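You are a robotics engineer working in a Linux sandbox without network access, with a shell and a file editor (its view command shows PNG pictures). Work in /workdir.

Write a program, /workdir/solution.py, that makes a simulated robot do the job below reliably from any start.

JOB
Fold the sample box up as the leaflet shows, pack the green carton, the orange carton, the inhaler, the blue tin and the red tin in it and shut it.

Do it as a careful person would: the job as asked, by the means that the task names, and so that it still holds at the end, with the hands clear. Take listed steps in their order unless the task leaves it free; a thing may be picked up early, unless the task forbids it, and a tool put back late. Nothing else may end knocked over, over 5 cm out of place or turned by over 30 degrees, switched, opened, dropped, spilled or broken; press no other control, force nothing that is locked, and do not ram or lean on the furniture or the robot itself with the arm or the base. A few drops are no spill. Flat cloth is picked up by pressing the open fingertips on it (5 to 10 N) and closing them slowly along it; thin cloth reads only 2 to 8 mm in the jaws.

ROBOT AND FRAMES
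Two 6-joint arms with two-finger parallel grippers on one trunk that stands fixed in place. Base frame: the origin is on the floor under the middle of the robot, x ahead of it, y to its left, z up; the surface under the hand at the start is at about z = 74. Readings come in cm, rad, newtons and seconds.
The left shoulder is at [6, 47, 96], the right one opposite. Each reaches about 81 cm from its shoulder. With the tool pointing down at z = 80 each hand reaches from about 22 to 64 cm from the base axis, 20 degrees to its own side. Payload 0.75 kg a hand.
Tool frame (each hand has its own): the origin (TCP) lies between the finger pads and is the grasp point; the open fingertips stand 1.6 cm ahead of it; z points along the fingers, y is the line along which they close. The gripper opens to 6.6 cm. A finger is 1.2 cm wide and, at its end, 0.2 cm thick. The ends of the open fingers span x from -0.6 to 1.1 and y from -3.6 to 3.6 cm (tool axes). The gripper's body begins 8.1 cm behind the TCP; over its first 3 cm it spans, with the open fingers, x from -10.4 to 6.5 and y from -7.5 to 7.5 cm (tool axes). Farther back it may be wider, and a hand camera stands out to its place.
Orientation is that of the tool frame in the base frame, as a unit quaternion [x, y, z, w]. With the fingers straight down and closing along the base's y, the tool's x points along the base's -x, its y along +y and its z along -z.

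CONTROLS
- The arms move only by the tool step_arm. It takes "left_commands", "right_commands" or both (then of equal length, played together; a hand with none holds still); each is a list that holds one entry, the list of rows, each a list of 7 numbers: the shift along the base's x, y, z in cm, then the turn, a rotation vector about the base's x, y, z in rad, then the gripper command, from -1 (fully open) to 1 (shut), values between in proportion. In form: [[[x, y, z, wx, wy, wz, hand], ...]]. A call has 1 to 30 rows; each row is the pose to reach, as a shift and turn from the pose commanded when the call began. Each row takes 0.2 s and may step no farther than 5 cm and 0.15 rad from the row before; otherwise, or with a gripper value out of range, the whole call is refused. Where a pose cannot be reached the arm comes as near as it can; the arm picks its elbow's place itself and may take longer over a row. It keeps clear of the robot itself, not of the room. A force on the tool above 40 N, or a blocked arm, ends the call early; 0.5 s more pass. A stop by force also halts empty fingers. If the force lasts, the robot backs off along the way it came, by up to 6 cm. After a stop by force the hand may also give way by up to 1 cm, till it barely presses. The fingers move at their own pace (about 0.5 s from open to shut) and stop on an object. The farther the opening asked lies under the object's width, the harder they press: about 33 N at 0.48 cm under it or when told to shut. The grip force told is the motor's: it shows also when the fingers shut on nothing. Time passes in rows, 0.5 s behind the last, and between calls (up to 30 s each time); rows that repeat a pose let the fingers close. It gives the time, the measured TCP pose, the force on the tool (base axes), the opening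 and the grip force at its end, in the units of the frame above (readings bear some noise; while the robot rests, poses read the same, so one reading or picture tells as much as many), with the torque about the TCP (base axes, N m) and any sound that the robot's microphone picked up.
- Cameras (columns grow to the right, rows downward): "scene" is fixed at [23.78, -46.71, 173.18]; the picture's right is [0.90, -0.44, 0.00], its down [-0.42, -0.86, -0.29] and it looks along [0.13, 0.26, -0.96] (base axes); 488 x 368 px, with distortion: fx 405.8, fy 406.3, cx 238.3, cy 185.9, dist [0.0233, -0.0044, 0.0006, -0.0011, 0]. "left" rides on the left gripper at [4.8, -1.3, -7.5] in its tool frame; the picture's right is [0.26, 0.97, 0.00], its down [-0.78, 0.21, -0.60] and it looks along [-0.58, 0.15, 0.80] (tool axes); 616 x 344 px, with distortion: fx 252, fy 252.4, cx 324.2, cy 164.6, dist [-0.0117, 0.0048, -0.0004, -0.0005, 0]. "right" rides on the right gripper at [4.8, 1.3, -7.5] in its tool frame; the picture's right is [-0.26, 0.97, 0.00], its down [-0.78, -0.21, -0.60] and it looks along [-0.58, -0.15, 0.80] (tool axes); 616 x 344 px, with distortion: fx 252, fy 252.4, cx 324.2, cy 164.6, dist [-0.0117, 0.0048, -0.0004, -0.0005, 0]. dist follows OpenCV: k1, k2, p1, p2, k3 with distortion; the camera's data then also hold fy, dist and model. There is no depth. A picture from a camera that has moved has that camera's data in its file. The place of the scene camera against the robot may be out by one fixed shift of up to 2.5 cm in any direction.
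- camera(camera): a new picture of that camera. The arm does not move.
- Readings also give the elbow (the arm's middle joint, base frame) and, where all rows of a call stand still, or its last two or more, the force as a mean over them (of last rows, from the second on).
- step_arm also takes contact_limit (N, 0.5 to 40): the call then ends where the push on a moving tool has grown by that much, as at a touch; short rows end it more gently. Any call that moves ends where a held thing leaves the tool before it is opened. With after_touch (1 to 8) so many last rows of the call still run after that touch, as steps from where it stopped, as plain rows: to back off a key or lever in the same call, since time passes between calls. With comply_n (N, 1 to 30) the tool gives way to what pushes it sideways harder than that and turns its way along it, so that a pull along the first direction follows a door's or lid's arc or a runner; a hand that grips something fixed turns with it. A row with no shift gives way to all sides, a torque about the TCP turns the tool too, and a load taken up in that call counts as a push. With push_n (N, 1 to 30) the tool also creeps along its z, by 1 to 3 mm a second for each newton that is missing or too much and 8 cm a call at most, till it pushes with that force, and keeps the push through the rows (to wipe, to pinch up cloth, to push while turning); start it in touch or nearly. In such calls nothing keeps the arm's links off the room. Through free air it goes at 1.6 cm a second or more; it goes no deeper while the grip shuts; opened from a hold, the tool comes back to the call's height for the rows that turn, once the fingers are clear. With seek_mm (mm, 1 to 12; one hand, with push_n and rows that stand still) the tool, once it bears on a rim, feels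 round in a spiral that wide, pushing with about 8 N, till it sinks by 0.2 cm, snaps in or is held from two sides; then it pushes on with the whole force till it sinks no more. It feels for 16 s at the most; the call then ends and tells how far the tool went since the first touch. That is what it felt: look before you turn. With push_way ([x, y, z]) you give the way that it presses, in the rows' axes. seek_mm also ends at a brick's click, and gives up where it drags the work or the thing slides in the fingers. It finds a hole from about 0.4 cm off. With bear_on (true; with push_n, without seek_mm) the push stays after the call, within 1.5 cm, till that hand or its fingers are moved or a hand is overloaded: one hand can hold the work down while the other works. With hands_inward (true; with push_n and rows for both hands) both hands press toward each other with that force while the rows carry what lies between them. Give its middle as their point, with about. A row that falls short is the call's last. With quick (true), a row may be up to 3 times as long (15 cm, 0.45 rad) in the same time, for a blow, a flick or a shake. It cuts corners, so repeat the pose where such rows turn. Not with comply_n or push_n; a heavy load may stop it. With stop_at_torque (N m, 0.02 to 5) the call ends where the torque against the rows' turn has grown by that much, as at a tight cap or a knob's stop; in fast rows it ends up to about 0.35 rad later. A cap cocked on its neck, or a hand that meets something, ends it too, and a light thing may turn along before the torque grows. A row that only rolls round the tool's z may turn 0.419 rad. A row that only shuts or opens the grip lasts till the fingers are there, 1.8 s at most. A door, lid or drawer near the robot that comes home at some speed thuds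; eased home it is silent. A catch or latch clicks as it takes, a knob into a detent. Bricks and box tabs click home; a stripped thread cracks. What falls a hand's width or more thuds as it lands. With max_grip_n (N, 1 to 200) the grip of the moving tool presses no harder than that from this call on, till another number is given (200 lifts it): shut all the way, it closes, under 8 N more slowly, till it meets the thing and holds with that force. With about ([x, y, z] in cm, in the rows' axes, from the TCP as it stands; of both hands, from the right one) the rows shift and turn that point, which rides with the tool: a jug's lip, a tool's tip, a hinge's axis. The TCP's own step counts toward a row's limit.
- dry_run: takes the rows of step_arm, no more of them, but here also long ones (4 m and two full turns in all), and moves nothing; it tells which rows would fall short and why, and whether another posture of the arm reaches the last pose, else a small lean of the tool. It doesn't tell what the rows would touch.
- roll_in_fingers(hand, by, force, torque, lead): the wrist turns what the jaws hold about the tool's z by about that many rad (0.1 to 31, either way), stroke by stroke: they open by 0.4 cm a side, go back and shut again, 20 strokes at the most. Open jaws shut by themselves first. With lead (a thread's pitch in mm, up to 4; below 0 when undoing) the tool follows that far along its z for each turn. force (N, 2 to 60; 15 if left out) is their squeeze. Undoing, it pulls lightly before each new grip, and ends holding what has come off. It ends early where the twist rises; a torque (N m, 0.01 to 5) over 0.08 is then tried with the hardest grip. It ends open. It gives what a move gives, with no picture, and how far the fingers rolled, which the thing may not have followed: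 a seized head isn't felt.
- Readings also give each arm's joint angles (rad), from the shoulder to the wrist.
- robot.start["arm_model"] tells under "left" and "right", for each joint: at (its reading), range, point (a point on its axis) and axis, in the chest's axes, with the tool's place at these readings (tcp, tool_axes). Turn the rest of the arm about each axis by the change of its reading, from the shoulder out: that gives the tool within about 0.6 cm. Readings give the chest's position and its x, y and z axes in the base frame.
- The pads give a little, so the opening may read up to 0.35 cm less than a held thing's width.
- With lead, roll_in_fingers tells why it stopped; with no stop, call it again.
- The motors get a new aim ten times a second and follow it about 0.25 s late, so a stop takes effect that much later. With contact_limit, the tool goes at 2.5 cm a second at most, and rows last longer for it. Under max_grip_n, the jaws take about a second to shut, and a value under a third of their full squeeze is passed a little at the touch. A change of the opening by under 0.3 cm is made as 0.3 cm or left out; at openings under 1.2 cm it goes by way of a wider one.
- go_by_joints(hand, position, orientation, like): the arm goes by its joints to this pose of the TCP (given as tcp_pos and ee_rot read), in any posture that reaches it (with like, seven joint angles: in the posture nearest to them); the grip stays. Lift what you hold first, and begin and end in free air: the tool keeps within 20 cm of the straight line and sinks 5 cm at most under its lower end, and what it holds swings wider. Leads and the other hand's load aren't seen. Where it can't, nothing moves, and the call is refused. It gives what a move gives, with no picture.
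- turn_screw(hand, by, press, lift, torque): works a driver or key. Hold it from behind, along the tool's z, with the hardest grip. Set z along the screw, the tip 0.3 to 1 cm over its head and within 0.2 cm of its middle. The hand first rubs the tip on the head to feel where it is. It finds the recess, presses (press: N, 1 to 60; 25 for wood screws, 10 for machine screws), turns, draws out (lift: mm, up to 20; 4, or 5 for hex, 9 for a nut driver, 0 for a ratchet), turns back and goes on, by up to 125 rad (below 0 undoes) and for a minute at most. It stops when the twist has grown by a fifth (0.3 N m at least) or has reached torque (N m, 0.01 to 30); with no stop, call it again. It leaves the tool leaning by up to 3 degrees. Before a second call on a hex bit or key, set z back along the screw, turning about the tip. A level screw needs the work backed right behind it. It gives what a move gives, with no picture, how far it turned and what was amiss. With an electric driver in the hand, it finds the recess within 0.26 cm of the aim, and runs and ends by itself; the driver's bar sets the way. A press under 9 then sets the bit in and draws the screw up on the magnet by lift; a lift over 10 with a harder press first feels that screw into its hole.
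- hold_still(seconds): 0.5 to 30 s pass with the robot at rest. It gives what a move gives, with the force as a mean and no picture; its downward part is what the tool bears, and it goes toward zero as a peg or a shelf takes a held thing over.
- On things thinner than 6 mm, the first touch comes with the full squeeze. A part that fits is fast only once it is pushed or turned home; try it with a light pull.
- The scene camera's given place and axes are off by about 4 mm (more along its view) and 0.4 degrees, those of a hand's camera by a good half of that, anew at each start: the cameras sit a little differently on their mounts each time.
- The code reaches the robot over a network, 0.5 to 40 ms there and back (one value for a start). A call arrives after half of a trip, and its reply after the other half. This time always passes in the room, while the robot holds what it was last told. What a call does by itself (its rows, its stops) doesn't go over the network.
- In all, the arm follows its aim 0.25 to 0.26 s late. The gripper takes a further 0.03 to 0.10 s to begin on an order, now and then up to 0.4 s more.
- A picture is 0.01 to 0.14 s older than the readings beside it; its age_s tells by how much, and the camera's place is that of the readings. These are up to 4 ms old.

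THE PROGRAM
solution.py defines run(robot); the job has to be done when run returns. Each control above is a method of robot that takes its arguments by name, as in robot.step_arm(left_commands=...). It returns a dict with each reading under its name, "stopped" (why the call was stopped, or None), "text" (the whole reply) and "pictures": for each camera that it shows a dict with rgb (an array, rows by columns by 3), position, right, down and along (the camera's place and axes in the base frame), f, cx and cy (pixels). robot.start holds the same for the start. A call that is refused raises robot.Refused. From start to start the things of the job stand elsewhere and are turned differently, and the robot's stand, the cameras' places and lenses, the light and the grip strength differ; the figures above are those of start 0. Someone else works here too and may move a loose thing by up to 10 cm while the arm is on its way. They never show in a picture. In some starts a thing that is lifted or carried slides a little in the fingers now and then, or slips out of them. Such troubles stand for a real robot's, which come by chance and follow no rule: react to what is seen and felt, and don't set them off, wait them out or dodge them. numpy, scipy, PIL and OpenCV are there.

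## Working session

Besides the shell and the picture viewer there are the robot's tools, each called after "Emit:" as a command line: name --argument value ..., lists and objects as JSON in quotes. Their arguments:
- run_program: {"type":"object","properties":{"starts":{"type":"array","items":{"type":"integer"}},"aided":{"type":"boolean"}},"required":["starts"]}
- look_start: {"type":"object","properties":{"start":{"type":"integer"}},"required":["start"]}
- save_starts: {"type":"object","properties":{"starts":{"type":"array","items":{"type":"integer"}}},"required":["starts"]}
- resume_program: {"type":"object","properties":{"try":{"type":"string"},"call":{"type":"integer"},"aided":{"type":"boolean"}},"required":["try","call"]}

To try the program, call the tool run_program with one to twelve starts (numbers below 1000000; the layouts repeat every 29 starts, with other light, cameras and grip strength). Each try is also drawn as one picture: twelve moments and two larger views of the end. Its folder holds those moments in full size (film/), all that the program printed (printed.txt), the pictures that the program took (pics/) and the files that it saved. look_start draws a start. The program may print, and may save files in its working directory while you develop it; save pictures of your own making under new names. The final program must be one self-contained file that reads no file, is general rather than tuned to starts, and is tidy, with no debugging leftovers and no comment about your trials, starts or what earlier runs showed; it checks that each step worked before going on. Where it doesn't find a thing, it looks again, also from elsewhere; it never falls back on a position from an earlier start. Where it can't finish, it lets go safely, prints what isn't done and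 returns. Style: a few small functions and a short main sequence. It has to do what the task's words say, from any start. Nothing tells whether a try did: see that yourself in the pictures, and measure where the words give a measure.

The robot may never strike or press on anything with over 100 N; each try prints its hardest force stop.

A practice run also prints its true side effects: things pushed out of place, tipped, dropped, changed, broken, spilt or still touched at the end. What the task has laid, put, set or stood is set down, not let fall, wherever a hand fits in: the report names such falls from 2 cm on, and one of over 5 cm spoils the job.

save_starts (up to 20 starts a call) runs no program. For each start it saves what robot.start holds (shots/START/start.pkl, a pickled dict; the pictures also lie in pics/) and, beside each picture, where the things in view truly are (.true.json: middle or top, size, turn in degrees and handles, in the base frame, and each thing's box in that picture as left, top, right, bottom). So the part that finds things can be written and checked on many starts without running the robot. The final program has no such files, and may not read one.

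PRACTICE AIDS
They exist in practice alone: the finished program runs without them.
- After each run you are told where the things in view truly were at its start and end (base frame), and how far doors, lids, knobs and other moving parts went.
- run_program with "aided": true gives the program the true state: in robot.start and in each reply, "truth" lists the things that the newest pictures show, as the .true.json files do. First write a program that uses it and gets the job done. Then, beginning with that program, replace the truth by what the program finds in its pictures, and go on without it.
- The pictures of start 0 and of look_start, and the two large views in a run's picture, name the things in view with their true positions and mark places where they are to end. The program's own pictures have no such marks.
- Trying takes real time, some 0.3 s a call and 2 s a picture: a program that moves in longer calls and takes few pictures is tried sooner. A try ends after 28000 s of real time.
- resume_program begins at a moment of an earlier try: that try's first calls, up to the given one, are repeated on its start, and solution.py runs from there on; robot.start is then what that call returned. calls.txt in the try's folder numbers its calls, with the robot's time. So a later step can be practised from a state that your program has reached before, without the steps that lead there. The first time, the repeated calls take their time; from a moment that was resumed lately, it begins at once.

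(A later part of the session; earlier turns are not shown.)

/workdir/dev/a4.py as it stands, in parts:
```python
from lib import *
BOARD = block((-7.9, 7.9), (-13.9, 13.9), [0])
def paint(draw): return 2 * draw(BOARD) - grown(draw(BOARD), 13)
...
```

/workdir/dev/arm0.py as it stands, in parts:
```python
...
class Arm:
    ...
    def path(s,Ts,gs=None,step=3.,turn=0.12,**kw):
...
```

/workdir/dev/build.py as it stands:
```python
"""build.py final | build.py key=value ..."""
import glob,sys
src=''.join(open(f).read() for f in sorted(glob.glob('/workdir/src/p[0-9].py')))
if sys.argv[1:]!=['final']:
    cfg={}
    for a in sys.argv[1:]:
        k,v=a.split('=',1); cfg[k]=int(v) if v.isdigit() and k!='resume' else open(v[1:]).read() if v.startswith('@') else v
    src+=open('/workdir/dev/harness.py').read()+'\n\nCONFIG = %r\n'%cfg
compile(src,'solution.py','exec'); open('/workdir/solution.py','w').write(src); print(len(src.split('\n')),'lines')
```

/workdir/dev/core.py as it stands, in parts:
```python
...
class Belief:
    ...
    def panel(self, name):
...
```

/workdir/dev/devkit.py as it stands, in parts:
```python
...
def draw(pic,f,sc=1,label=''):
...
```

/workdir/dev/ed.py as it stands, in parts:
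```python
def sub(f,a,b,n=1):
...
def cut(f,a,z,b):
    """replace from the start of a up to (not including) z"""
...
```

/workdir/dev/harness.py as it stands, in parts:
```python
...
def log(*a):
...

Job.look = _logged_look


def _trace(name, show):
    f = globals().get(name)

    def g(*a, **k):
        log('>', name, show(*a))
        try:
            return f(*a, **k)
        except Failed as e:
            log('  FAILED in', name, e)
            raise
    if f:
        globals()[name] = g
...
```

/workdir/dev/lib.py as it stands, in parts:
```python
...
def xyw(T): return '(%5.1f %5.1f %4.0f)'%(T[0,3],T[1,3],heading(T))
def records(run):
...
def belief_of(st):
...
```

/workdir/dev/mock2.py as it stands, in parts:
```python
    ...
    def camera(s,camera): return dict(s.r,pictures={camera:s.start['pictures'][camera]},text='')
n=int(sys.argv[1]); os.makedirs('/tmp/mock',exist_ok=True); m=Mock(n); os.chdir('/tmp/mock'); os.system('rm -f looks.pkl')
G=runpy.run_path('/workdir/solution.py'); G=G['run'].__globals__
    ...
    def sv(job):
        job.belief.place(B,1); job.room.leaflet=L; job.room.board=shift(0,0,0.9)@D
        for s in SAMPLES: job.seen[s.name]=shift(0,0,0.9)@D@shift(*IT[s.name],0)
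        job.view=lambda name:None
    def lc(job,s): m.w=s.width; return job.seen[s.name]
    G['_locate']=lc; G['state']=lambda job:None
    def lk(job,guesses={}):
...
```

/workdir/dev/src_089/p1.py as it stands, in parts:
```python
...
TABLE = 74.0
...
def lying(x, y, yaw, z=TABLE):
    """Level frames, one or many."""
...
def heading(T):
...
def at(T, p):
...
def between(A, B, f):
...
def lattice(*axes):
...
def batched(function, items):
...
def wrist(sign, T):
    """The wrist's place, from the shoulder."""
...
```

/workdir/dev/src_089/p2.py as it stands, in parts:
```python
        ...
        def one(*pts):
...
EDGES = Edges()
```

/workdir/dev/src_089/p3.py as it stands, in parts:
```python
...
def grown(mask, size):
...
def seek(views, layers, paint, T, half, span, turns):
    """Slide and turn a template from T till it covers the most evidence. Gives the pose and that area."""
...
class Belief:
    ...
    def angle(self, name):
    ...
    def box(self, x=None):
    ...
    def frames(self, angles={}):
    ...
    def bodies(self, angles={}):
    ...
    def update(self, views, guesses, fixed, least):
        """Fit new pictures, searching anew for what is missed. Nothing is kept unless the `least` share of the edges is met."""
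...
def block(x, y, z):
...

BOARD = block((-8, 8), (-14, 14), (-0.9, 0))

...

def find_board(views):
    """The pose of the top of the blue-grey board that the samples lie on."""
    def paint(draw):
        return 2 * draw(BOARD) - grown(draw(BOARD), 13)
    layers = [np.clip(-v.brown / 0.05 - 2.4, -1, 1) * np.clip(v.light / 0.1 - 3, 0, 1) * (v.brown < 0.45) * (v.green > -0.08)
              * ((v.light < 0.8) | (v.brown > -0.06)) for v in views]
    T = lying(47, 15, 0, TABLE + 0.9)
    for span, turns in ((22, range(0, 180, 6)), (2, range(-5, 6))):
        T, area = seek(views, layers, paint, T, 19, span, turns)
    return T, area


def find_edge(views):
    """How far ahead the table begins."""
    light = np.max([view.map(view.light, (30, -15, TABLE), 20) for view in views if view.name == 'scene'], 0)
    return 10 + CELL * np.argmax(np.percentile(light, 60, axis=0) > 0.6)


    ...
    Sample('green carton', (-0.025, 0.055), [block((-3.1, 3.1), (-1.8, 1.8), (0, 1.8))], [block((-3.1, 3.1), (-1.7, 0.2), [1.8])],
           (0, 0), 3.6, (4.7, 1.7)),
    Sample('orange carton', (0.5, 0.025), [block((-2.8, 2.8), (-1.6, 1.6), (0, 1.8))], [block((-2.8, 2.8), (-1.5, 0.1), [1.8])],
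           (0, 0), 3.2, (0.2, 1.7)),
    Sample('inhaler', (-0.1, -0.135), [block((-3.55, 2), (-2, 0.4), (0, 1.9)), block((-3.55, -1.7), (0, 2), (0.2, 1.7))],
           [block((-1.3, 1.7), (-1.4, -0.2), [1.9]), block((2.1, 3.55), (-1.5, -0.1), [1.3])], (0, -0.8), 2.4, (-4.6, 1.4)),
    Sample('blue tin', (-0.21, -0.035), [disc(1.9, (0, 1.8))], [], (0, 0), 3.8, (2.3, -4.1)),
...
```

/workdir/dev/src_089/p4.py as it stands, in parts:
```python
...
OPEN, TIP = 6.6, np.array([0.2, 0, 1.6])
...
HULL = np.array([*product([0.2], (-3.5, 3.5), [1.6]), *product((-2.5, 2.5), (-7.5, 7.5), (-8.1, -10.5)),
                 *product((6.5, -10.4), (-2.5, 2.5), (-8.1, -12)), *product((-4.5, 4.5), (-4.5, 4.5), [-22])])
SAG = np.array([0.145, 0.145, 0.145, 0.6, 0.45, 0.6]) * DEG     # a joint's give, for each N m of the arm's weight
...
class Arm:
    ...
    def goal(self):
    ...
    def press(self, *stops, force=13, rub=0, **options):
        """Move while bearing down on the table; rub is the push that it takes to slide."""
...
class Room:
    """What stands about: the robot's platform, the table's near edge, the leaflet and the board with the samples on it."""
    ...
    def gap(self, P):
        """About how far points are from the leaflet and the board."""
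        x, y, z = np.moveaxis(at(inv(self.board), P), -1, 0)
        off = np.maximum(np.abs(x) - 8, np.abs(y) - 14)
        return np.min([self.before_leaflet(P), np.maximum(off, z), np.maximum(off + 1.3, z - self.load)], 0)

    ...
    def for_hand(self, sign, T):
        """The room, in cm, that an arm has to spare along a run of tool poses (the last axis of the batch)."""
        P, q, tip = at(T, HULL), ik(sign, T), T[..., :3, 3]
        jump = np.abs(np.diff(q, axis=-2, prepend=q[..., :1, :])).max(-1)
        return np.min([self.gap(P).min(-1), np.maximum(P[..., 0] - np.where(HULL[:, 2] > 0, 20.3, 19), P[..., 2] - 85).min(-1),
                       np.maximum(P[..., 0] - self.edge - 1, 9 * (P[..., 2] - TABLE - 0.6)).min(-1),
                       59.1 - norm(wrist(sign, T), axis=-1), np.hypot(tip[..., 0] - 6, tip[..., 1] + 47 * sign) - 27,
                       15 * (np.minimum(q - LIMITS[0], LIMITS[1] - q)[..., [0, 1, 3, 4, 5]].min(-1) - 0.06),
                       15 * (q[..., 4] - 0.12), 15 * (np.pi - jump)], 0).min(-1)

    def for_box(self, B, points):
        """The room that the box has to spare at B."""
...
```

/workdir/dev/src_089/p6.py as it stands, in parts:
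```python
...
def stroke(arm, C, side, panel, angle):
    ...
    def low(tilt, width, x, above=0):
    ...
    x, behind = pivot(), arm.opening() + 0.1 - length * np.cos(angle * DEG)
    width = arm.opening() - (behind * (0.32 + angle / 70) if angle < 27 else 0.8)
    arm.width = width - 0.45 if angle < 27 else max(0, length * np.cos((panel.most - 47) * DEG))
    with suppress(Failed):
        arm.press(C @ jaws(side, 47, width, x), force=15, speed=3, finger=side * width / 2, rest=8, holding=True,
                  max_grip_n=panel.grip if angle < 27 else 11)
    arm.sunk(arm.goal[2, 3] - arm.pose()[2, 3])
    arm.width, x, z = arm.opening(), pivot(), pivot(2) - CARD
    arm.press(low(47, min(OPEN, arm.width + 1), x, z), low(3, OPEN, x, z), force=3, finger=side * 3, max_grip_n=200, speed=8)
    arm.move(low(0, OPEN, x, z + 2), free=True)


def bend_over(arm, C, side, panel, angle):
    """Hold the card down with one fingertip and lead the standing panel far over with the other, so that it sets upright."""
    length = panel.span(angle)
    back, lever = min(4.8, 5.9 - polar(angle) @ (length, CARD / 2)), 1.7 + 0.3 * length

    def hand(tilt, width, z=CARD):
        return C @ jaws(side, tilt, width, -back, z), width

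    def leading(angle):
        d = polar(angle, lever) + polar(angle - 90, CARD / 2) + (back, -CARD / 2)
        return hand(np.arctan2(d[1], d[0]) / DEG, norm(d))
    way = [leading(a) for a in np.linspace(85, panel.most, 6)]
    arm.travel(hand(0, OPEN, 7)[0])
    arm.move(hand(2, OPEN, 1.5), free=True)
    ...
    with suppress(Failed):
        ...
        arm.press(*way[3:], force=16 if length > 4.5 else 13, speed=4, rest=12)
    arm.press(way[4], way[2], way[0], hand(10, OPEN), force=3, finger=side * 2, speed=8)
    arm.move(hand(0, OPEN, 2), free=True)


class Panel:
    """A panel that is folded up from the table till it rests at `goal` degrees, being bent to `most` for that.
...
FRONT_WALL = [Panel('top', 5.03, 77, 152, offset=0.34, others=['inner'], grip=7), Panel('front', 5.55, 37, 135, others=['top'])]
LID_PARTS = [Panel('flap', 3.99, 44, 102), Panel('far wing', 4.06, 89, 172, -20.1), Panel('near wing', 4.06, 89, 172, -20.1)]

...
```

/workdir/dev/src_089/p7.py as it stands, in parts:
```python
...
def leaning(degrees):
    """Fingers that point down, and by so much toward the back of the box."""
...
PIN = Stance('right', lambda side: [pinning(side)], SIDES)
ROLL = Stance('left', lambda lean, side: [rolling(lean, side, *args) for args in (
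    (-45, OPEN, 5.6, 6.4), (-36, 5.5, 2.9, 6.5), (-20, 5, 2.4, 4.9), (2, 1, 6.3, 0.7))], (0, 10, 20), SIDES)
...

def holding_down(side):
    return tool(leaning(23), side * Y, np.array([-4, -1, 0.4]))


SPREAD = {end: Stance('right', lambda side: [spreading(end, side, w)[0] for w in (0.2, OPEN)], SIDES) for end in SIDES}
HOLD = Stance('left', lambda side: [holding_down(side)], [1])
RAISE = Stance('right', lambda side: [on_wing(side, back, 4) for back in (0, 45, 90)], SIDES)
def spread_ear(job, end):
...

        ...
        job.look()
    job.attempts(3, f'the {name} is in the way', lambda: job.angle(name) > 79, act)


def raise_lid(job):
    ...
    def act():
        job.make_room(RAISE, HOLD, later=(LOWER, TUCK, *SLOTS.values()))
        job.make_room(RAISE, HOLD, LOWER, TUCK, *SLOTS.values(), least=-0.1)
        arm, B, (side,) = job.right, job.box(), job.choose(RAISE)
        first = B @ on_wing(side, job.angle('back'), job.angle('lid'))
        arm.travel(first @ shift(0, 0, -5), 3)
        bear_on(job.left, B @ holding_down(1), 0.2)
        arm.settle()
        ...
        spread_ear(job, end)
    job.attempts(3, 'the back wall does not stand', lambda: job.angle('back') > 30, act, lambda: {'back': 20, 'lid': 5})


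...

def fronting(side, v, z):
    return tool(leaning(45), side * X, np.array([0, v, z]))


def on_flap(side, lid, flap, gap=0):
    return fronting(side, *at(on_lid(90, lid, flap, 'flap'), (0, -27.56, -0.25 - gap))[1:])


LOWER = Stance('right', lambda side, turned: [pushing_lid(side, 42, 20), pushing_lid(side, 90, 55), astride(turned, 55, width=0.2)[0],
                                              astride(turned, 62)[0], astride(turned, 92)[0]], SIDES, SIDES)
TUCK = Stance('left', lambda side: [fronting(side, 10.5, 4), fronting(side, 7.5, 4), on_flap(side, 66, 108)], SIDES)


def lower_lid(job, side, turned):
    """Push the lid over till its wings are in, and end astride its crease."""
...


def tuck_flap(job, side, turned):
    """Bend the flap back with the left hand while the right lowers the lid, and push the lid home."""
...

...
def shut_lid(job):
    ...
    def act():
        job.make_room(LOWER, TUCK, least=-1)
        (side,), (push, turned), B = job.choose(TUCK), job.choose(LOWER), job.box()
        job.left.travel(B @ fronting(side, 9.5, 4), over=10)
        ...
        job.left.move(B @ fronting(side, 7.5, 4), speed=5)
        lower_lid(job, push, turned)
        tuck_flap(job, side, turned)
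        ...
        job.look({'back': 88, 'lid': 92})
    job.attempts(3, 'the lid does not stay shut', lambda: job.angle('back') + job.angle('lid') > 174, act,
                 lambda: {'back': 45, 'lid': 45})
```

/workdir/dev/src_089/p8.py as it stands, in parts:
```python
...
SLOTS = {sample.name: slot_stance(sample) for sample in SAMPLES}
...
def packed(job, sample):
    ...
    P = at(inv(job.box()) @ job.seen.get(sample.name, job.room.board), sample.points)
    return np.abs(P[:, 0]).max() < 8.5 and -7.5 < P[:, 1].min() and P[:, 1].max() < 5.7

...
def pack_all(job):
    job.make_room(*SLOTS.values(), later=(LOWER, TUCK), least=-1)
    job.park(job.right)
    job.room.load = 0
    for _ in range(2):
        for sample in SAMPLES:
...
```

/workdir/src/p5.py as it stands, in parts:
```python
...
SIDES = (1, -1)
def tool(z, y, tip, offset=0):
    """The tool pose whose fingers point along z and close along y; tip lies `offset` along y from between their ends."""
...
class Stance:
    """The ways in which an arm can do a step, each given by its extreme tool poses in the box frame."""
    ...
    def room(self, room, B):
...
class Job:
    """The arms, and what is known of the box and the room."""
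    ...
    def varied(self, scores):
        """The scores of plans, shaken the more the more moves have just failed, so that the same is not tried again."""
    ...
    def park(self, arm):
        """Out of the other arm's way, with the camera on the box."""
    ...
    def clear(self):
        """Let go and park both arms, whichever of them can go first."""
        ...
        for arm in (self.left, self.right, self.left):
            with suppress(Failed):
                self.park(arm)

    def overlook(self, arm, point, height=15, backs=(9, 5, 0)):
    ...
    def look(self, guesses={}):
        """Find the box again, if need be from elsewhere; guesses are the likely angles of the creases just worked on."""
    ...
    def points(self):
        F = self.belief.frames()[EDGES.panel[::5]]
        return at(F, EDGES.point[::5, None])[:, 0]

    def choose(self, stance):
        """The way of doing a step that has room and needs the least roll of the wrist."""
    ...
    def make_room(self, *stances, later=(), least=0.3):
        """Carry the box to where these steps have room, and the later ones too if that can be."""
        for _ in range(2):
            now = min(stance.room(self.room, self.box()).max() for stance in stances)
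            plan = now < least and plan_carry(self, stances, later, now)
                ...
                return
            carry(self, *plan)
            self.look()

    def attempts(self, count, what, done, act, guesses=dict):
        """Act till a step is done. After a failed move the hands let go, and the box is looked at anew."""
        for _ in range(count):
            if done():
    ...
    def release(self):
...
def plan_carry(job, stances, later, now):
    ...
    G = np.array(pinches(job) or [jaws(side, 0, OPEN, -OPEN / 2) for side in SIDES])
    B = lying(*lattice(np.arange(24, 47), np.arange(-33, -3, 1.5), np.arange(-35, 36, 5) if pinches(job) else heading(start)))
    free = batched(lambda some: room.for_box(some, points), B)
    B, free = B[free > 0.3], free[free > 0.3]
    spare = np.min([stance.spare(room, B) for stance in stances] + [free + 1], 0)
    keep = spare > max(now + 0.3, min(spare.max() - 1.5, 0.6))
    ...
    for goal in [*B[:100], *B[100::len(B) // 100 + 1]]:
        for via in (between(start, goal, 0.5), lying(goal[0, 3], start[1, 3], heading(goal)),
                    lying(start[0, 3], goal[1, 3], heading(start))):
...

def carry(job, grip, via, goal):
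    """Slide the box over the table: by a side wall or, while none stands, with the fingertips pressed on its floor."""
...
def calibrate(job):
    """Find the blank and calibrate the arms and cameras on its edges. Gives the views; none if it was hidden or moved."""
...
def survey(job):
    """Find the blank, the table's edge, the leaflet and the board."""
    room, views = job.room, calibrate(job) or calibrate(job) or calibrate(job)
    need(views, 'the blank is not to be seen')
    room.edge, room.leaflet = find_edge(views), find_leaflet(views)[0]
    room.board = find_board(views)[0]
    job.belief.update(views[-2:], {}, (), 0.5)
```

```bash
cd /workdir/dev && cat > e1.py <<'E'
from ed import *
# board
sub('src/p3.py',"BOARD = block((-8, 8), (-14, 14), (-0.9, 0))","BOARD = block((-7.9, 7.9), (-13.9, 13.9), [0])")
cut('src/p3.py','def find_board(views):','def find_edge',
'''def find_board(views, T, span, turns):
    """The pose, near T, of the top of the blue-grey board that the samples lie on, and the area of it that is seen."""
    def paint(draw):
        return 2 * draw(BOARD) - grown(draw(BOARD), 13)
    layers = [np.clip(-v.brown / 0.05 - 2.4, -0.1, 1) * np.clip(v.light / 0.1 - 3, 0, 1) * (v.brown < 0.45) * (v.green > -0.08)
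              * ((v.light < 0.8) | (v.brown > -0.06)) for v in views]
    return seek(views, layers, paint, seek(views, layers, paint, T, 19, span, turns)[0], 19, 2, range(-5, 6))


''')
sub('src/p5.py',"    room.board = find_board(views)[0]\n","    room.board = find_board(views, lying(47, 15, 0, TABLE + 0.9), 22, range(0, 180, 6))[0]\n")
sub('src/p5.py','''            carry(self, *plan)
            self.look()
''','''            carry(self, *plan)
            self.look()
            board, area = find_board(self.views, self.room.board, 6, range(-12, 13, 6))
            if area > 450:
                self.room.board = board
''')
sub('src/p5.py',"now = min(stance.room(self.room, self.box()).max() for stance in stances)","now = min(stance.room(self.room, self.box()).max() for stance in stances) - max(0, self.failures - 1)")
sub('src/p5.py','''        return at(F, EDGES.point[::5, None])[:, 0]''','''        return np.vstack([at(F, EDGES.point[::5, None])[:, 0], *self.belief.bodies()])''')
cut('src/p5.py',"        for via in (between(start, goal, 0.5)","def carry(",
'''        vias = between(start, goal, 0.5), lying(goal[0, 3], start[1, 3], heading(goal)), lying(start[0, 3], goal[1, 3], heading(start))
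        ways = np.array([[between(P, Q, f) for P, Q in ((start, via), (via, goal)) for f in np.linspace(0, 1, 12)] for via in vias])
        free, hand = room.for_box(ways, points), room.for_hand(1, ways[:, None] @ G[:, None])
        fits = (hand > -1) & (free.min(1, keepdims=True) > min(0.2, free[0, 0] - 0.2))
        if fits.any():
            score = job.varied(np.minimum(hand, 2) + 6 * np.minimum(free, 2).mean(1, keepdims=True)) - 99 * ~fits
            way, grip = np.unravel_index(score.argmax(), score.shape)
            return G[grip], vias[way], goal


''')
sub('src/p4.py',"off = np.maximum(np.abs(x) - 8, np.abs(y) - 14)","off = np.maximum(np.abs(x) - 8.3, np.abs(y) - 14.3)")
sub('src/p4.py',"np.maximum(off + 1.3, z - self.load)","np.maximum(off + 1.6, z - self.load)")
sub('src/p4.py',"""        return np.min([self.gap(P).min(-1), np.maximum(P[..., 0] - np.where(HULL[:, 2] > 0, 20.3, 19), P[..., 2] - 85).min(-1),
""","""        platform = np.maximum(P[..., 0] - np.where(HULL[:, 2] > 0, 20.3, 19), np.minimum(P[..., 2] - 85, 4 * (P[..., 2] - 85)))
        return np.min([self.gap(P).min(-1), platform.min(-1),
""")
# retreats
sub('src/p6.py',"""    arm.press(way[4], way[2], way[0], hand(10, OPEN), force=3, finger=side * 2, speed=8)
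""","""    with suppress(Failed):
        arm.press(way[4], way[2], way[0], hand(10, OPEN), force=3, finger=side * 2, speed=8)
""")
sub('src/p6.py',"""    arm.press(low(47, min(OPEN, arm.width + 1), x, z), low(3, OPEN, x, z), force=3, finger=side * 3, max_grip_n=200, speed=8)
""","""    with suppress(Failed):
        arm.press(low(47, min(OPEN, arm.width + 1), x, z), low(3, OPEN, x, z), force=3, finger=side * 3, max_grip_n=200, speed=8)
""")
sub('src/p6.py',"Panel('flap', 3.99, 44, 102)","Panel('flap', 3.99, 55, 104)")
# slots
sub('src/p3.py',"(4.7, 1.7)","(4.7, 1.45)"); sub('src/p3.py',"(0.2, 1.7)","(0.2, 1.55)"); sub('src/p3.py',"(-4.6, 1.4)","(-4.6, 1.2)")
sub('src/p8.py',"P[:, 1].max() < 5.7","P[:, 1].max() < 5.9")
# hold, tuck
sub('src/p7.py','''def holding_down(side):
    return tool(leaning(23), side * Y, np.array([-4, -1, 0.4]))''','''def holding_down(v):
    return tool(leaning(23), Y, np.array([-4, v, 0.4]))''')
sub('src/p7.py',"lambda side: [holding_down(side)], [1])","lambda v: [holding_down(v)], (-1, 0.3))")
sub('src/p7.py',"B @ holding_down(1), 0.2)","B @ holding_down(*job.choose(HOLD)), 0.2)")
sub('src/p7.py','''        job.make_room(RAISE, HOLD, later=(LOWER, TUCK, *SLOTS.values()))
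        job.make_room(RAISE, HOLD, LOWER, TUCK, *SLOTS.values(), least=-0.1)
''','''        job.make_room(RAISE, HOLD, LOWER, TUCK, *SLOTS.values(), least=-0.1)
        job.make_room(RAISE, HOLD, later=(LOWER, TUCK, *SLOTS.values()), least=0.1)
''')
sub('src/p7.py','''def fronting(side, v, z):
    return tool(leaning(45), side * X, np.array([0, v, z]))


def on_flap(side, lid, flap, gap=0):
    return fronting(side, *at(''','''def fronting(way, v, z):
    lean, side = way
    return tool(leaning(lean), side * X, np.array([0, v, z]))


def on_flap(way, lid, flap, gap=0):
    return fronting(way, *at(''')
sub('src/p7.py',"TUCK = Stance('left', lambda side: [fronting(side, 10.5, 4), fronting(side, 7.5, 4), on_flap(side, 66, 108)], SIDES)",
"TUCK = Stance('left', lambda *way: [fronting(way, 10.5, 4), fronting(way, 7.5, 4), on_flap(way, 66, 108)], (45, 36), SIDES)")
s=open('/workdir/src/p7.py').read(); i=s.index('def tuck_flap'); 
t=s[i:].replace('def tuck_flap(job, side, turned)','def tuck_flap(job, way, turned)').replace('fronting(side','fronting(way').replace('on_flap(side','on_flap(way').replace("(side,), (push, turned), B","way, (side, turned), B").replace('lower_lid(job, push, turned)','lower_lid(job, side, turned)').replace('tuck_flap(job, side, turned)','tuck_flap(job, way, turned)')
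open('/workdir/src/p7.py','w').write(s[:i]+t)
sub('dev/harness.py','''Job.look = _logged_look
''','''Job.look = _logged_look
_choose = Job.choose


def _logged_choose(job, stance):
    out = _choose(job, stance)
    spare = stance.room(job.room, job.box())[stance.choices.index(out)]
    if spare < 0.3:
        log('  tight %.1f' % spare, next((k for k, v in globals().items() if v is stance), ''), out)
    return out


Job.choose = _logged_choose
''')
E
cp -r ../src src_089b; python e1.py && cd .. && python dev/build.py && time python dev/mock2.py 14 x | grep -vE "^look|locate|opening" | cut -c1-100 | tr '\n' ';'
```

```text
Traceback (most recent call last):
  File "/workdir/dev/e1.py", line 55, in <module>
    sub('src/p3.py',"(4.7, 1.7)","(4.7, 1.45)"); sub('src/p3.py',"(0.2, 1.7)","(0.2, 1.55)"); sub('src/p3.py',"(-4.6, 1.4)","(-4.6, 1.2)")
                                                 ~~~^^^^^^^^^^^^^^^^^^^^^^^^^^^^^^^^^^^^^^^^
  File "/workdir/dev/ed.py", line 2, in sub
    f='/workdir/'+f; s=open(f).read(); assert a in s,(f,a[:60]); assert n==0 or s.count(a)==n,(f,a[:60],s.count(a)); open(f,'w').write(s.replace(a,b))
                                                                        ^^^^^^^^^^^^^^^^^^^^^
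AssertionError: ('/workdir/src/p3.py', '(0.2, 1.7)', 2)
```

```bash
cd /workdir/dev && cp src_089b/*.py ../src/ && sed -i 's/"(0.2, 1.7)","(0.2, 1.55)"/"3.2, (0.2, 1.7)","3.2, (0.2, 1.55)"/' e1.py && python e1.py && cd .. && python dev/build.py && time python dev/mock2.py 14 x | grep -vE "^look|locate|opening" | cut -c1-100 | sed -E 's/> stroke side (.*) len.*/s\1/; s/> bend_over.*/B/' | tr '\n' ';'
```

```text
1915 lines
== s 0;leaflet (49.0 -35.2 7.5) board (44.8 15.7 -65.0) (27.2 -24.1 -9.0)  edge 0 calib [0. 0. 0. 0. 0. 0.];== fold the walls 0;s1;s1;s1;> carry (37.0 -33.0 0.0);  tight -1.4  (2.5, -1);s-1;  tight -1.4  (2.5, -1);s-1;  tight -1.4  (2.5, -1);s-1;> fold_ear far front ear;> carry (32.0 -33.0 0.0);> straighten far side;> fold_ear far back ear;> straighten far side;> fold_ear near back ear;> carry (36.0 -19.5 0.0);> straighten near side;> fold_ear near front ear;> straighten near side;s-1;s-1;s-1;s-1;s-1;== lock the front wall 343;> straighten far side;> straighten near side;> carry (32.0 -12.0 0.0);> bear_on ;> roll_over ;> squeeze_home ;== crease the lid 470;s1;s1;s1;s1;B;B;> carry (35.0 -9.0 10.0);s-1;s-1;B;B;== raise the lid 679;> spread_ear 1;> carry (32.0 -13.5 5.0);> spread_ear -1;> carry (30.0 -12.0 -5.0);> bear_on ;== pack the samples 789;> take green carton (np.int64(20), np.int64(0), np.int64(0), np.int64(20), np.float64(1.2), np.float;> take orange carton (np.int64(-20), np.int64(0), np.int64(0), np.int64(-20), np.float64(1.2), np.fl;> take inhaler (np.int64(-10), np.int64(0), np.int64(0), np.int64(-10), np.float64(1.4), np.float64(;> take blue tin (np.int64(-20), np.int64(20), np.int64(0), np.int64(-30), np.float64(1.2), np.float6;> take red tin (np.int64(-30), np.int64(0), np.int64(0), np.int64(-30), np.float64(1.0), np.float64(;== shut the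 lid 929;> lower_lid ;> tuck_flap ;DONE 987;cpu 7 mem 123;633 calls;
real	0m7.357s
user	0m6.261s
sys	0m1.286s
```

```bash
cd /workdir && sed -i "s#os.makedirs('/tmp/mock',exist_ok=True)#os.makedirs('/tmp/mock%d'%n,exist_ok=True)#; s#os.chdir('/tmp/mock')#os.chdir('/tmp/mock%d'%n)#; s#job.room.leaflet=L;#job.room.leaflet=L; job.room.edge=float(os.environ.get('EDGE',21));#" dev/mock2.py && cat > dev/all.sh <<'E'
cd /workdir
one() { python dev/mock2.py $1 x 2>&1 | grep -E "carry|tight|==|STOP|CRASH|Error|LIMIT" | sed -E 's/> carry //; s/== (s|fold the walls) [0-9]+//; s/== ([a-z]+).*/|\1/; s/np\.[a-z0-9]*//g; s/\.0( |\))/\1/g; s/  tight /T/; s/call [0-9]+ ([lr])[a-z]+ LIMIT .*\]/L\1/' | uniq | tr '\n' ' ' | sed "s/^/$1: /"; echo; }
export -f one
echo ${@:-$(seq 0 28)} | tr ' ' '\n' | xargs -P2 -I{} bash -c 'echo "$(one {})"' | sort -n
E
bash dev/all.sh
```

```text
0:  |lock (31 -13.5 -10) |crease (46 -16.5 -10) |raise (30 -12 -5) |pack |shut 
1:  (40 -19.5 -10) (36 -19.5 0) |lock (32 -12 0) |crease (40 -9 0) |raise (30 -12 -5) |pack |shut 
2:  (44 -33 -5) |lock (32 -16.5 -20) T-0.4 ROLL (20, -1) |crease (37 -33 20) |raise (28 -15 10) (29 -15 20) (30 -16.5 25) T-1 HOLD (0.3,) |pack (28 -15 10) |shut (32 -22.5 10) CRASH Traceback (most recent call last): AttributeError: 'NoneType' object has no attribute 'brown' Ll press bear_on Ll let_go release Ll act attempts 
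3:  (41 -27 15) |lock (39 -7.5 15) |crease |raise (30 -12 -5) |pack |shut Lr press stroke Lr press bend_over 
4:  (41 -21 -5) |lock (36 -10.5 -5) |crease (40 -9 0) |raise (30 -12 -5) |pack |shut 
5:  (41 -18 0) |lock (36 -10.5 0) |crease (40 -9 0) |raise (30 -12 -5) |pack |shut 
6:  (41 -27 0) |lock (30 -12 -5) |crease (31 -33 35) |raise (32 -13.5 10) (30 -12 -5) |pack |shut 
7:  (40 -22.5 -20) |lock (34 -12 -20) |crease (46 -9 -20) |raise (30 -12 -5) |pack |shut 
8:  (40 -27 0) (36 -33 0) (38 -21 0) |lock (32 -12 0) |crease (33 -7.5 20) |raise (30 -12 -5) |pack |shut 
9:  (41 -27 -5) (38 -21 5) |lock (32 -12 -5) |crease (40 -12 5) |raise (30 -12 -5) |pack |shut 
10:  (35 -10.5 15) (41 -21 -15) |lock (37 -10.5 -15) |crease (45 -10.5 -15) |raise (30 -12 -5) |pack |shut 
11:  (41 -22.5 -5) |lock (33 -12 -5) |crease (43 -12 -5) |raise (30 -12 -5) |pack |shut 
12:  (39 -15 -15) (34 -18 -20) (38 -18 -10) |lock (34 -12 -10) |crease (41 -4.5 -5) |raise (30 -12 -5) |pack |shut 
13:  (41 -31.5 5) (36 -21 0) |lock (32 -12 0) |crease (38 -9 5) |raise (30 -12 -5) |pack |shut Ll take take 
14:  (37 -33 0) T-1.4  (2.5, -1) (32 -33 0) (36 -19.5 0) |lock (32 -12 0) |crease (35 -9 10) |raise (32 -13.5 5) (30 -12 -5) |pack |shut 
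15:  (41 -19.5 -5) |lock (36 -10.5 -5) |crease (42 -10.5 -5) |raise (30 -12 -5) |pack |shut 
16:  (41 -19.5 -10) |lock (37 -10.5 -10) |crease (44 -12 -10) |raise (30 -12 -5) |pack |shut 
17:  (40 -18 -15) |lock (37 -10.5 -15) |crease (42 -10.5 -5) |raise (30 -12 -5) |pack |shut 
18:  (39 -18 -10) |lock (37 -10.5 -10) |crease (42 -10.5 -5) |raise (30 -12 -5) |pack |shut 
19:  |lock (29 -10.5 0) |crease (43 -15 0) |raise (30 -12 -5) |pack |shut 
20:  (40 -22.5 -25) |lock (34 -12 -20) |crease (46 -13.5 -20) |raise (30 -12 -5) |pack |shut 
21:  (41 -21 0) |lock (36 -10.5 0) |crease (40 -9 0) |raise (30 -12 -5) |pack |shut 
22:  |lock (39 -9 0) |crease |raise (30 -12 -5) |pack |shut 
23:  |lock (33 -12 -15) |crease (45 -13.5 -15) |raise (30 -12 -5) |pack |shut 
24:  |lock (34 -12 -10) |crease (44 -12 -10) |raise (30 -12 -5) |pack |shut 
25:  (40 -18 15) |lock (38 -7.5 15) |crease |raise (30 -12 -5) |pack |shut Lr press stroke Lr press bend_over 
26:  |lock (32 -12 -15) |crease (46 -15 -15) |raise (30 -12 -5) |pack |shut 
27:  (41 -25.5 -5) (38 -21 -5) |lock (33 -12 -5) |crease (40 -9 0) |raise (30 -12 -5) |pack |shut 
28:  (41 -19.5 -5) |lock (36 -10.5 -5) |crease (42 -10.5 -5) |raise (30 -12 -5) |pack |shut 
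```

```bash
cd /workdir/dev && cat > a2.py <<'E'
from lib import *
rec=records('089_start31')
S=dict(RAISE=RAISE,HOLD=HOLD,LOWER=LOWER,TUCK=TUCK,ROLL=ROLL,PIN=PIN,**{k[:3]:v for k,v in SLOTS.items()})
for tt,names in ((570,['ROLL','PIN']),(910,['RAISE','HOLD']),(910,['gre','ora','inh','blu','red']),(910,['LOWER','TUCK'])):
  st=min(rec,key=lambda r:abs(r['after']['t']-tt))['after']
  b=belief_of(st); room=Room(); room.__dict__.update(st['room']); room.board=lying(40.9,5.6+0.4,21,TABLE+0.9)
  F=b.frames()[EDGES.panel[::5]]; points=np.vstack([at(F,EDGES.point[::5,None])[:,0],*b.bodies()])
  B=lying(*lattice(np.arange(24,40,.5),np.arange(-24,-3,.5),np.arange(-60,61,5)))
  free=batched(lambda s:room.for_box(s,points),B); B=B[free>0.3]; free=free[free>0.3]
  sp={k:S[k].spare(room,B) for k in names}
  m=np.min([sp[k] for k in names],0); print(names); seen=set()
  for i in np.argsort(-m):
    h=round(heading(B[i]))
    if h in seen: continue
    seen.add(h); T=B[i]@holding_down(0.3)
    print('   ',xyw(B[i]),round(free[i],1),{k:round(float(v[i]),1) for k,v in sp.items()},'reach %.1f plat %.1f'%(59.1-norm(wrist(-1,T)),at(T,HULL)[:,0].min()-19) if 'HOLD' in names else '')
    if len(seen)>5: break
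E
python a2.py
```

```text
['ROLL', 'PIN']
    ( 27.5 -15.5    0) 0.4 {'ROLL': -0.1, 'PIN': 1.0} 
    ( 30.0 -17.5  -15) 0.4 {'ROLL': -1.0, 'PIN': 0.7} 
    ( 28.5 -15.5   10) 0.3 {'ROLL': -1.0, 'PIN': 3.3} 
    ( 29.0 -18.0  -10) 0.3 {'ROLL': -1.8, 'PIN': 0.6} 
    ( 32.5 -17.5  -20) 0.3 {'ROLL': -2.3, 'PIN': 2.4} 
    ( 28.5 -17.0    5) 0.4 {'ROLL': -2.3, 'PIN': 2.6} 
['RAISE', 'HOLD']
    ( 30.0 -16.5  -10) 0.3 {'RAISE': 3.3, 'HOLD': 0.3} reach 0.6 plat 1.2
    ( 29.0 -17.5   -5) 0.5 {'RAISE': 4.0, 'HOLD': -0.2} reach 0.1 plat -0.1
    ( 32.0 -16.5  -15) 0.4 {'RAISE': 2.6, 'HOLD': -0.7} reach -0.3 plat 3.5
    ( 29.0 -18.0    0) 0.3 {'RAISE': 4.8, 'HOLD': -0.8} reach -0.4 plat -0.3
    ( 30.0 -15.0   25) 0.3 {'RAISE': 5.3, 'HOLD': -0.8} reach 0.9 plat -2.3
    ( 30.0 -16.0   20) 0.3 {'RAISE': 5.6, 'HOLD': -0.9} reach 0.3 plat -1.5
['gre', 'ora', 'inh', 'blu', 'red']
    ( 29.0 -13.5   20) 0.4 {'gre': 2.5, 'ora': 1.6, 'inh': -1.4, 'blu': 0.7, 'red': -0.0} 
    ( 29.0 -13.0   25) 0.3 {'gre': 2.4, 'ora': 1.5, 'inh': -1.4, 'blu': 1.3, 'red': 0.3} 
    ( 28.5 -14.0   15) 0.4 {'gre': 2.3, 'ora': 1.6, 'inh': -1.8, 'blu': 0.1, 'red': -0.2} 
    ( 27.5 -15.0    0) 0.4 {'gre': 0.4, 'ora': 2.1, 'inh': -1.9, 'blu': -1.8, 'red': -0.8} 
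    ( 28.0 -14.0   10) 0.4 {'gre': 2.3, 'ora': 1.6, 'inh': -2.1, 'blu': -0.0, 'red': -0.0} 
    ( 27.5 -14.0    5) 0.4 {'gre': 2.0, 'ora': 1.6, 'inh': -2.2, 'blu': -0.1, 'red': -0.4} 
['LOWER', 'TUCK']
    ( 33.0 -21.0   10) 2.1 {'LOWER': 4.8, 'TUCK': 3.2} 
    ( 31.5 -19.0    5) 0.9 {'LOWER': 3.1, 'TUCK': 3.2} 
    ( 36.0 -20.0   20) 1.0 {'LOWER': 8.1, 'TUCK': 3.1} 
    ( 34.5 -20.5   15) 1.4 {'LOWER': 7.6, 'TUCK': 3.1} 
    ( 37.0 -20.0   25) 0.6 {'LOWER': 7.2, 'TUCK': 3.0} 
    ( 32.0 -18.0    0) 0.5 {'LOWER': 2.9, 'TUCK': 3.1} 
```

```bash
cd /workdir/dev && cat > e2.py <<'E'
from ed import *
sub('src/p5.py',"np.arange(-33, -3, 1.5), np.arange(-35, 36, 5)","np.arange(-34, -3), np.arange(-35, 36, 5)")
sub('src/p5.py',"B, free = B[free > 0.3], free[free > 0.3]","B, free = B[free > 0.1], free[free > 0.1]")
sub('src/p5.py',"+ [free + 1], 0)","+ [free + 0.7], 0)")
sub('src/p5.py',"min(0.2, free[0, 0] - 0.2)","min(0, free[0, 0] - 0.2)")
sub('src/p5.py','''        for _ in range(2):
            now =''','''        for _ in range(2):
            now =''')
sub('src/p5.py','''            carry(self, *plan)
            self.look()
''','''            try:
                carry(self, *plan)
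            except Failed:
                self.release()
            self.look()
''')
sub('src/p8.py','''    job.make_room(*SLOTS.values(), later=(LOWER, TUCK), least=-1)
    job.park(job.right)
''','''    job.make_room(*SLOTS.values(), later=(LOWER, TUCK), least=-1)
    job.clear()
''')
sub('src/p8.py',"    job.room.load = 0\n","    job.room.load = 0\n")
sub('src/p7.py',"    job.attempts(3, f'the {name} is in the way', lambda: job.angle(name) > 79, act)","    with suppress(Failed):\n        job.attempts(3, f'the {name} is in the way', lambda: job.angle(name) > 79, act)")
sub('src/p7.py',"job.attempts(3, 'the back wall does not stand'","job.attempts(5, 'the back wall does not stand'")
sub('src/p7.py',"job.attempts(3, 'the lid does not stay shut'","job.attempts(4, 'the lid does not stay shut'")
sub('src/p5.py','''    room, views = job.room, calibrate(job) or calibrate(job) or calibrate(job)
''','''    room, views = job.room, []
    for _ in range(3):
        with suppress(Failed):
            views = views or calibrate(job)
''')
sub('dev/mock2.py',"G['_locate']=lc;","G['_locate']=lc; G['find_board']=lambda *a:(None,0);")
E
python e2.py; cd ..; python dev/build.py; bash dev/all.sh 0 1 2 3 6 8 12 14 19 25; grep -hE "FAILED|again" runs/089_start{49,51,52,55,56,42,53,57,41}/log.txt | cut -c1-60 | sed -E 's/^look [0-9.]+ .*/look again/' | sort | uniq -c; grep -c "> take" runs/089_start{49,51,52,55,56,42,53,57,41}/log.txt
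```

```text
1922 lines
0:  |lock (31 -14 -10) |crease (46 -16 -10) |raise (30 -12 -5) |pack |shut 
1:  (39 -19 -15) (36 -19 0) |lock (32 -12 0) |crease (40 -10 0) |raise (30 -12 -5) |pack |shut 
2:  (44 -33 -5) |lock (30 -16 -15) |crease (37 -33 20) |raise (29 -14 20) (30 -15 25) T-0.8 HOLD (-1,) |pack (29 -13 25) |shut (39 -22 15) Ll act attempts 
3:  (41 -27 15) |lock (38 -8 15) |crease |raise (31 -11 10) |pack |shut Lr press stroke Lr press bend_over 
6:  (41 -27 0) |lock (31 -13 -10) |crease (32 -34 30) |raise (32 -14 10) (30 -12 -5) |pack |shut 
8:  (40 -27 0) (36 -32 0) (38 -21 0) |lock (31 -11 0) |crease (31 -8 25) |raise (31 -11 10) |pack |shut 
12:  (39 -18 -10) (35 -16 -10) (38 -18 -10) |lock (34 -12 -10) |crease (41 -4 -5) |raise (30 -12 -5) |pack |shut 
14:  (37 -33 0) T-1.4  (2.5, -1) (33 -34 0) (36 -21 0) |lock (32 -12 0) |crease (35 -8 10) |raise (33 -14 5) (31 -11 10) |pack |shut 
19:  |lock (32 -13 -15) |crease (45 -15 -10) |raise (30 -12 -5) |pack |shut 
25:  (40 -20 20) |lock (38 -8 15) |crease |raise (31 -11 10) |pack |shut Lr press stroke Lr press bend_over 
      3   FAILED in squeeze_home the tabs do not take
      2   FAILED in stroke a move was stopped
      5   FAILED in tuck_flap a move was stopped
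      8 look again
runs/089_start49/log.txt:5
runs/089_start51/log.txt:6
runs/089_start52/log.txt:6
runs/089_start55/log.txt:5
runs/089_start56/log.txt:5
runs/089_start42/log.txt:5
runs/089_start53/log.txt:6
runs/089_start57/log.txt:5
runs/089_start41/log.txt:7
```

```bash
cd /workdir && python - <<'E'
import sys; sys.path.insert(0,'dev')
from ed import *
sub('src/p4.py',"*product((6.5, -10.4), (-2.5, 2.5), (-8.1, -12)), *product((-4.5, 4.5), (-4.5, 4.5), [-22])])","*product([6.5], (-2, 2), (-6.5, -12)), *product([-10.4], (-2.5, 2.5), (-8.1, -12)), *product((-4.5, 4.5), (-4.5, 4.5), [-22])])")
E
python dev/build.py; bash dev/all.sh 2 8 14 19; for n in 51 52 53 41; do echo == $n; sed -n '/== pack/,/== shut/p' runs/089_start$n/log.txt | grep -E -B3 -A2 "take|opening|!" | grep -vE "^look|^--" | sed -E 's/np\.[a-z0-9]*//g' | cut -c1-140 | awk '/> take/{if($3==last)print prev3"\n"prev2"\n"prev1"\n"$0; last=$3; prev3=$0; n=0; next} {n++; if(n==1)prev2=$0; prev1=$0}'; done; grep -B3 -A3 "tabs do not" runs/089_start*/log.txt | cut -c1-220 | grep -vE "bear_on|^--"
```

```text
1922 lines
2:  (44 -33 -5) |lock (30 -16 -15) |crease (37 -33 20) |raise (29 -14 20) (30 -15 25) T-0.6 HOLD (0.3,) |pack (29 -13 25) |shut (39 -22 15) Ll act attempts 
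8:  (40 -27 0) (35 -32 -10) (38 -21 0) |lock (31 -11 0) |crease (31 -8 25) |raise (31 -11 10) |pack |shut 
14:  (37 -33 0) T-1.4  (2.5, -1) (33 -34 0) (36 -21 0) |lock (32 -12 0) |crease (35 -8 10) |raise (33 -14 5) (31 -11 10) |pack |shut 
19:  |lock (32 -13 -15) |crease (45 -15 -10) |raise (30 -12 -5) |pack |shut 
== 51
> take green carton ((-20), (0), (0), (-20), (1.2), (1.2), (0.2))
  opening 2.36 dz 3.18
  locate 1066.0 green carton (50.8 31.2 -45.0) in box (19.3 43.4 -43.8) off (-0.5 -0.3 1.0) z 75.8 tilt 0
> take green carton ((20), (-10), (0), (20), (2.5), (1.3), (3.0))
== 52
> take blue tin ((-30), (160), (0), (-30), (1.0), (1.1), (0.3))
  opening 2.6 dz 0.21
  locate 1166.5 blue tin (52.2 9.0 164.0) in box (20.8 21.0 165.0) off (-0.1 -0.0 178.0) z 75.8 tilt 0
> take blue tin ((-20), (120), (0), (-30), (1.6), (1.0), (1.0))
== 53
== 41
> take orange carton ((-10), (0), (0), (-10), (1.4), (1.8), (0.7))
  opening 1.97 dz 1.84
  locate 1127.3 orange carton (49.2 34.2 -12.0) in box (18.2 45.3 -11.8) off (0.8 0.0 -0.0) z 75.8 tilt 0
> take orange carton ((0), (0), (0), (-10), (1.8), (1.8), (0.5))
> take inhaler ((10), (0), (0), (10), (1.4), (2.0), (2.4))
  opening 2.31 dz 0.86
  locate 1170.2 inhaler (46.0 23.0 -24.0) in box (14.9 34.1 -23.7) off (0.8 0.2 -3.0) z 75.8 tilt 0
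> take inhaler ((20), (0), (0), (20), (1.5), (2.0), (2.5))
runs/089_start53/log.txt-> squeeze_home 
runs/089_start53/log.txt-   ! 596.9 row 2 (left hand): the held thing left the tool < move follow insist
runs/089_start53/log.txt-   ! 670.4 row 2 (left hand): the force at 40 N  < move follow insist
runs/089_start53/log.txt:  FAILED in squeeze_home the tabs do not take
runs/089_start53/log.txt-look 679.2 (33.1 -15.0 0.7) off (-0.2 -0.1 -1.1) front=52(+6) top=27(-35)* inner=52(+32)* FS=71(+9)* FFE=73(-6) FBE=67(+5) FW=1 NS=71(+10)* NFE=74(-3) NBE=62(+3) NW=1 | 0.70
runs/089_start53/log.txt-> carry (35.0 -10.5 -5.0)
runs/089_start53/log.txt-look 693.4 (35.8 -10.6 -4.1) off (-0.6 -0.2 -0.1) front=49(+5) top=27(-35)* inner=52(+32)* FS=83 FFE=81(-14)* FBE=67(+4) NS=71 NFE=73 NBE=62 NW=1 | 0.76
runs/089_start53/log.txt-   ! 740.0 row 3 (left hand): the force at 40 N  < move follow insist
runs/089_start53/log.txt-> squeeze_home 
runs/089_start53/log.txt-   ! 753.9 row 2 (left hand): the held thing left the tool < move follow insist
runs/089_start53/log.txt:  FAILED in squeeze_home the tabs do not take
runs/089_start53/log.txt-look 833.0 (36.2 -15.2 -7.0) off (-0.4 -0.2 -0.6) front=46 top=34(+32)* inner=61(+11)* FS=73(+8) FFE=72(-4) FBE=63(+4) NS=73 NFE=73 NBE=54(-9)* NW=1 | 0.59
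runs/089_start53/log.txt-> carry (32.0 -10.5 0.0)
runs/089_start53/log.txt-look 852.2 (32.9 -10.5 0.4) off (-0.5 -0.1 -0.2) front=46(-4) top=34(+32)* inner=61(+11)* FS=83 FFE=80(-13)* FBE=63(+4) NS=73 NFE=73 NBE=54(-9)* | 0.61
runs/089_start57/log.txt-   ! 654.6 row 2 (left hand): the force at 40 N  < move follow insist
runs/089_start57/log.txt-> squeeze_home 
runs/089_start57/log.txt-   ! 668.3 row 2 (left hand): the held thing left the tool < move follow insist
runs/089_start57/log.txt:  FAILED in squeeze_home the tabs do not take
runs/089_start57/log.txt-look 757.9 (34.5 -13.5 5.8) off (0.4 0.1 0.7) front=52(+4) top=29(-27)* inner=58(+25)* FS=83 FFE=82(-15)* FBE=70 FW=1 NS=80 NFE=79(-7) NBE=65(+3) | 0.85 again
runs/089_start57/log.txt-> carry (36.0 -9.0 10.0)
runs/089_start57/log.txt-look 771.0 (36.6 -8.7 10.4) off (0.3 0.1 0.6) front=51(+4) top=29(-28)* inner=57(+25)* FS=83 FFE=81(-14)* FBE=70 FW=1 NS=79 NFE=79(-5) NBE=65 | 0.85
```

```bash
cd /workdir && for n in 53 57; do python dev/lg.py 089_start$n | cut -c1-3000 | sed -n '4,5p' | sed 's/.*E nf/E nf/' | cut -c1-1300; done; cd dev; python cl.py 089_start51 1048 1064 | cut -c1-150; grep -B6 "opening 2.36" ../runs/089_start51/log.txt | cut -c1-150;  python cl.py 089_start41 1112 1126 | cut -c1-150; grep -B4 "opening 1.97" ../runs/089_start41/log.txt | cut -c1-150
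```

```text
E nf NFE=73 t357; straighten nside s- top=12 t377; s- top=23 t397; s- top=34 @41,-28,-2 t416; s- top=70 FS=80 t436; B top=81 t456; s- front=27 FS=75 NS=75 @41,-31,-1 t481; s- front=38 t500;
== lock the front wall 500 straighten fside front=13 FS=84 t510; straighten nside NS=82 t522; carry (32.0 -12.0 0.0)  @32,-12,1 t540;  t547; bear_on roll_over !583.9[l force at 40 N insist] squeeze_home !670.4[l force at 40 N insist] FAILED in squeeze_home the tabs do not take front=52(+6) top=27(-35) inner=52(+32) FS=71(+9) FFE=73(-6) NS=71(+10) NBE=62 @33,-15,1 t679; carry (35.0 -10.5 -5.0) top=27(-35) inner=52(+32) FS=83 FFE=81(-14) @36,-11,-4 t693; top=27(-34) inner=52(+32) FFE=81(-14) t701; bear_on roll_over !740.0[l force at 40 N insist] squeeze_home FAILED in squeeze_home the tabs do not take front=46 top=34(+32) inner=61(+11) FS=73(+8) FFE=72 FBE=63 NBE=54(-9) @36,-15,-7 share 0.59 t833; carry (32.0 -10.5 0.0) top=34(+32) inner=61(+11) FS=83 FFE=80(-13) NBE=54(-9) @33,-10,0 t852; top=34(+30) inner=61(+10) FFE=80(-12) NBE=54(-9) t860; bear_on roll_over squeeze_home !950.0[heard: click, click insist] front=90 top=79 inner=100 FS=89 FFE=90 NS=89 NFE=90 NBE=55(-9) t960;
E nf !387.8[r held thing left the tool act] !388.9[r force at 40 N act] NFE=73 t395; straighten nside  @42,-18,1 t407; s- top=9 t428; s- top=20 @42,-21,1 t448; s- top=28 t466; s- top=34 t484; s- top=70 @41,-24,2 t504; B top=81(+6) t525; s- front=23 t547; s- front=38 NS=73 @40,-27,4 t568;
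== lock the front wall 568 straighten fside front=13 FS=84 t579; straighten nside NS=80 t591; carry (34.0 -10.5 5.0)  @34,-11,5 t609;  t617; bear_on roll_over !654.6[l force at 40 N insist] squeeze_home FAILED in squeeze_home the tabs do not take front=52 top=29(-27) inner=58(+25) FFE=82(-15) NFE=79(-7) @34,-14,6 share 0.85 again t758; carry (36.0 -9.0 10.0) top=29(-28) inner=57(+25) FFE=81(-14) @37,-9,10 t771; top=29(-27) inner=57(+25) FFE=81(-14) t778; bear_on roll_over squeeze_home !837.0[heard: click, click insist] !840.2[l force at 40 N release] front=90 top=80 inner=98 FS=89 FFE=90 NS=89 NFE=90 t850;
1051.0 l travel n30  (22.6 49.0 7.0) (18.3 44.1 7.0) w6.55 g0 F(1 0 4) [30.5 -11.5 -1.1 t0] front=89 top=84 inner=95 back=41 lid=26 flap=50 FS=90 FFE=
1053.1 l travel n6  (20.4 47.0 7.0) (15.8 42.3 6.9) w6.55 g0 F(1 1 3) [30.5 -11.5 -1.1 t0]  
1055.3 l travel n6  (22.6 48.8 6.9) (18.2 43.9 7.0) w6.55 g0 F(1 0 4) [30.5 -11.5 -1.1 t0]  
1056.5 l let_go n2 max_=200 (22.5 48.8 6.7) (18.1 43.9 6.7) w6.55 g0 F(-4 1 3) [30.5 -11.5 -1.1 t0]  
1057.3 l let_go n1  (22.7 48.9 8.4) (18.4 44.0 8.4) w6.55 g0 F(4 -0 -5) [30.5 -11.5 -1.1 t0]  
1058.7 l let_go n4  (22.7 48.9 16.4) (18.3 44.0 16.4) w6.55 g0 F(2 0 -6) [30.5 -11.5 -1.1 t0]  
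> bear_on 
look 1012.9 (30.6 -11.6 -1.1) off (0.1 -0.1 0.0) front=89 top=84 inner=95 back=41 lid=26 flap=50 FS=90 FFE=90 FBE=86 FW=91(+3) NS=89 NFE=90 NBE=92(-3)
== pack the samples 1013
  locate 1015.4 green carton (53.0 33.2 137.0) in box (21.6 45.3 138.1) off (-0.4 2.7 -177.0) z 75.8 tilt 0
  locate 1018.5 green carton (53.2 33.2 129.0) in box (21.8 45.3 130.1) off (-0.2 2.9 175.0) z 75.8 tilt 0
> take green carton (np.int64(-20), np.int64(0), np.int64(0), np.int64(-20), np.float64(1.2), np.float64(1.2), np.float64(0.2))
  opening 2.36 dz 3.18
1114.0 l travel n14  (13.0 38.9 7.0) (14.3 45.3 7.0) w6.56 g0 F(1 -1 3) [30.2 -10.9 0.0 t0] front=90 top=82 inner=97 back=42 lid=26 flap=49 FS=89 FFE=
1115.9 l take n3  (13.3 38.9 3.6) (14.3 45.0 3.6) w6.15 g0 F(-2 2 3) [30.2 -10.9 0.0 t0]  
1116.6 l land n1  (13.6 38.7 1.8) (14.6 44.9 1.8) w6.19 g0 F(-9 3 8) [30.2 -10.9 0.0 t0]  
1118.1 l press n5 push=4 (13.6 38.7 1.6) (14.7 44.8 1.6) w6.19 g1 F(1 0 7) [30.2 -10.9 0.0 t0]  
1118.9 l take n1  (13.6 38.8 2.8) (14.6 44.9 2.8) w6.15 g0 F(-1 0 -6) [30.2 -10.9 0.0 t0]  
1121.6 l take n5 max_=20 (14.3 40.7 2.9) (14.6 42.7 2.9) w1.97 g0 F(-5 2 -0) [30.2 -10.9 0.0 t0]  
1122.8 l let_go n2 max_=200 (14.0 40.1 2.9) (14.6 43.5 2.9) w3.47 g0 F(-1 -0 -7) [30.2 -10.9 0.0 t0]  
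1123.5 l let_go n1  (14.3 40.0 4.5) (14.9 43.4 4.5) w3.47 g0 F(-1 -0 -6) [30.2 -10.9 0.0 t0]  
1124.8 l let_go n4  (14.3 40.0 12.5) (14.9 43.5 12.4) w3.47 g0 F(-1 -0 -6) [30.2 -10.9 0.0 t0]  
  locate 1109.8 green carton (35.4 -9.0 -91.9) in box (4.3 2.0 -91.7) off (0.1 0.7 0.1) z 75.2 tilt 0
  locate 1109.8 orange carton (45.5 30.8 -12.0) in box (14.3 41.8 -11.8) off (1.0 0.1 1.0) z 75.8 tilt 0
  locate 1114.0 orange carton (45.2 30.8 -10.0) in box (14.1 41.8 -9.8) off (0.8 0.0 3.0) z 75.8 tilt 0
> take orange carton (np.int64(-10), np.int64(0), np.int64(0), np.int64(-10), np.float64(1.4), np.float64(1.8), np.float64(0.7))
  opening 1.97 dz 1.84
```

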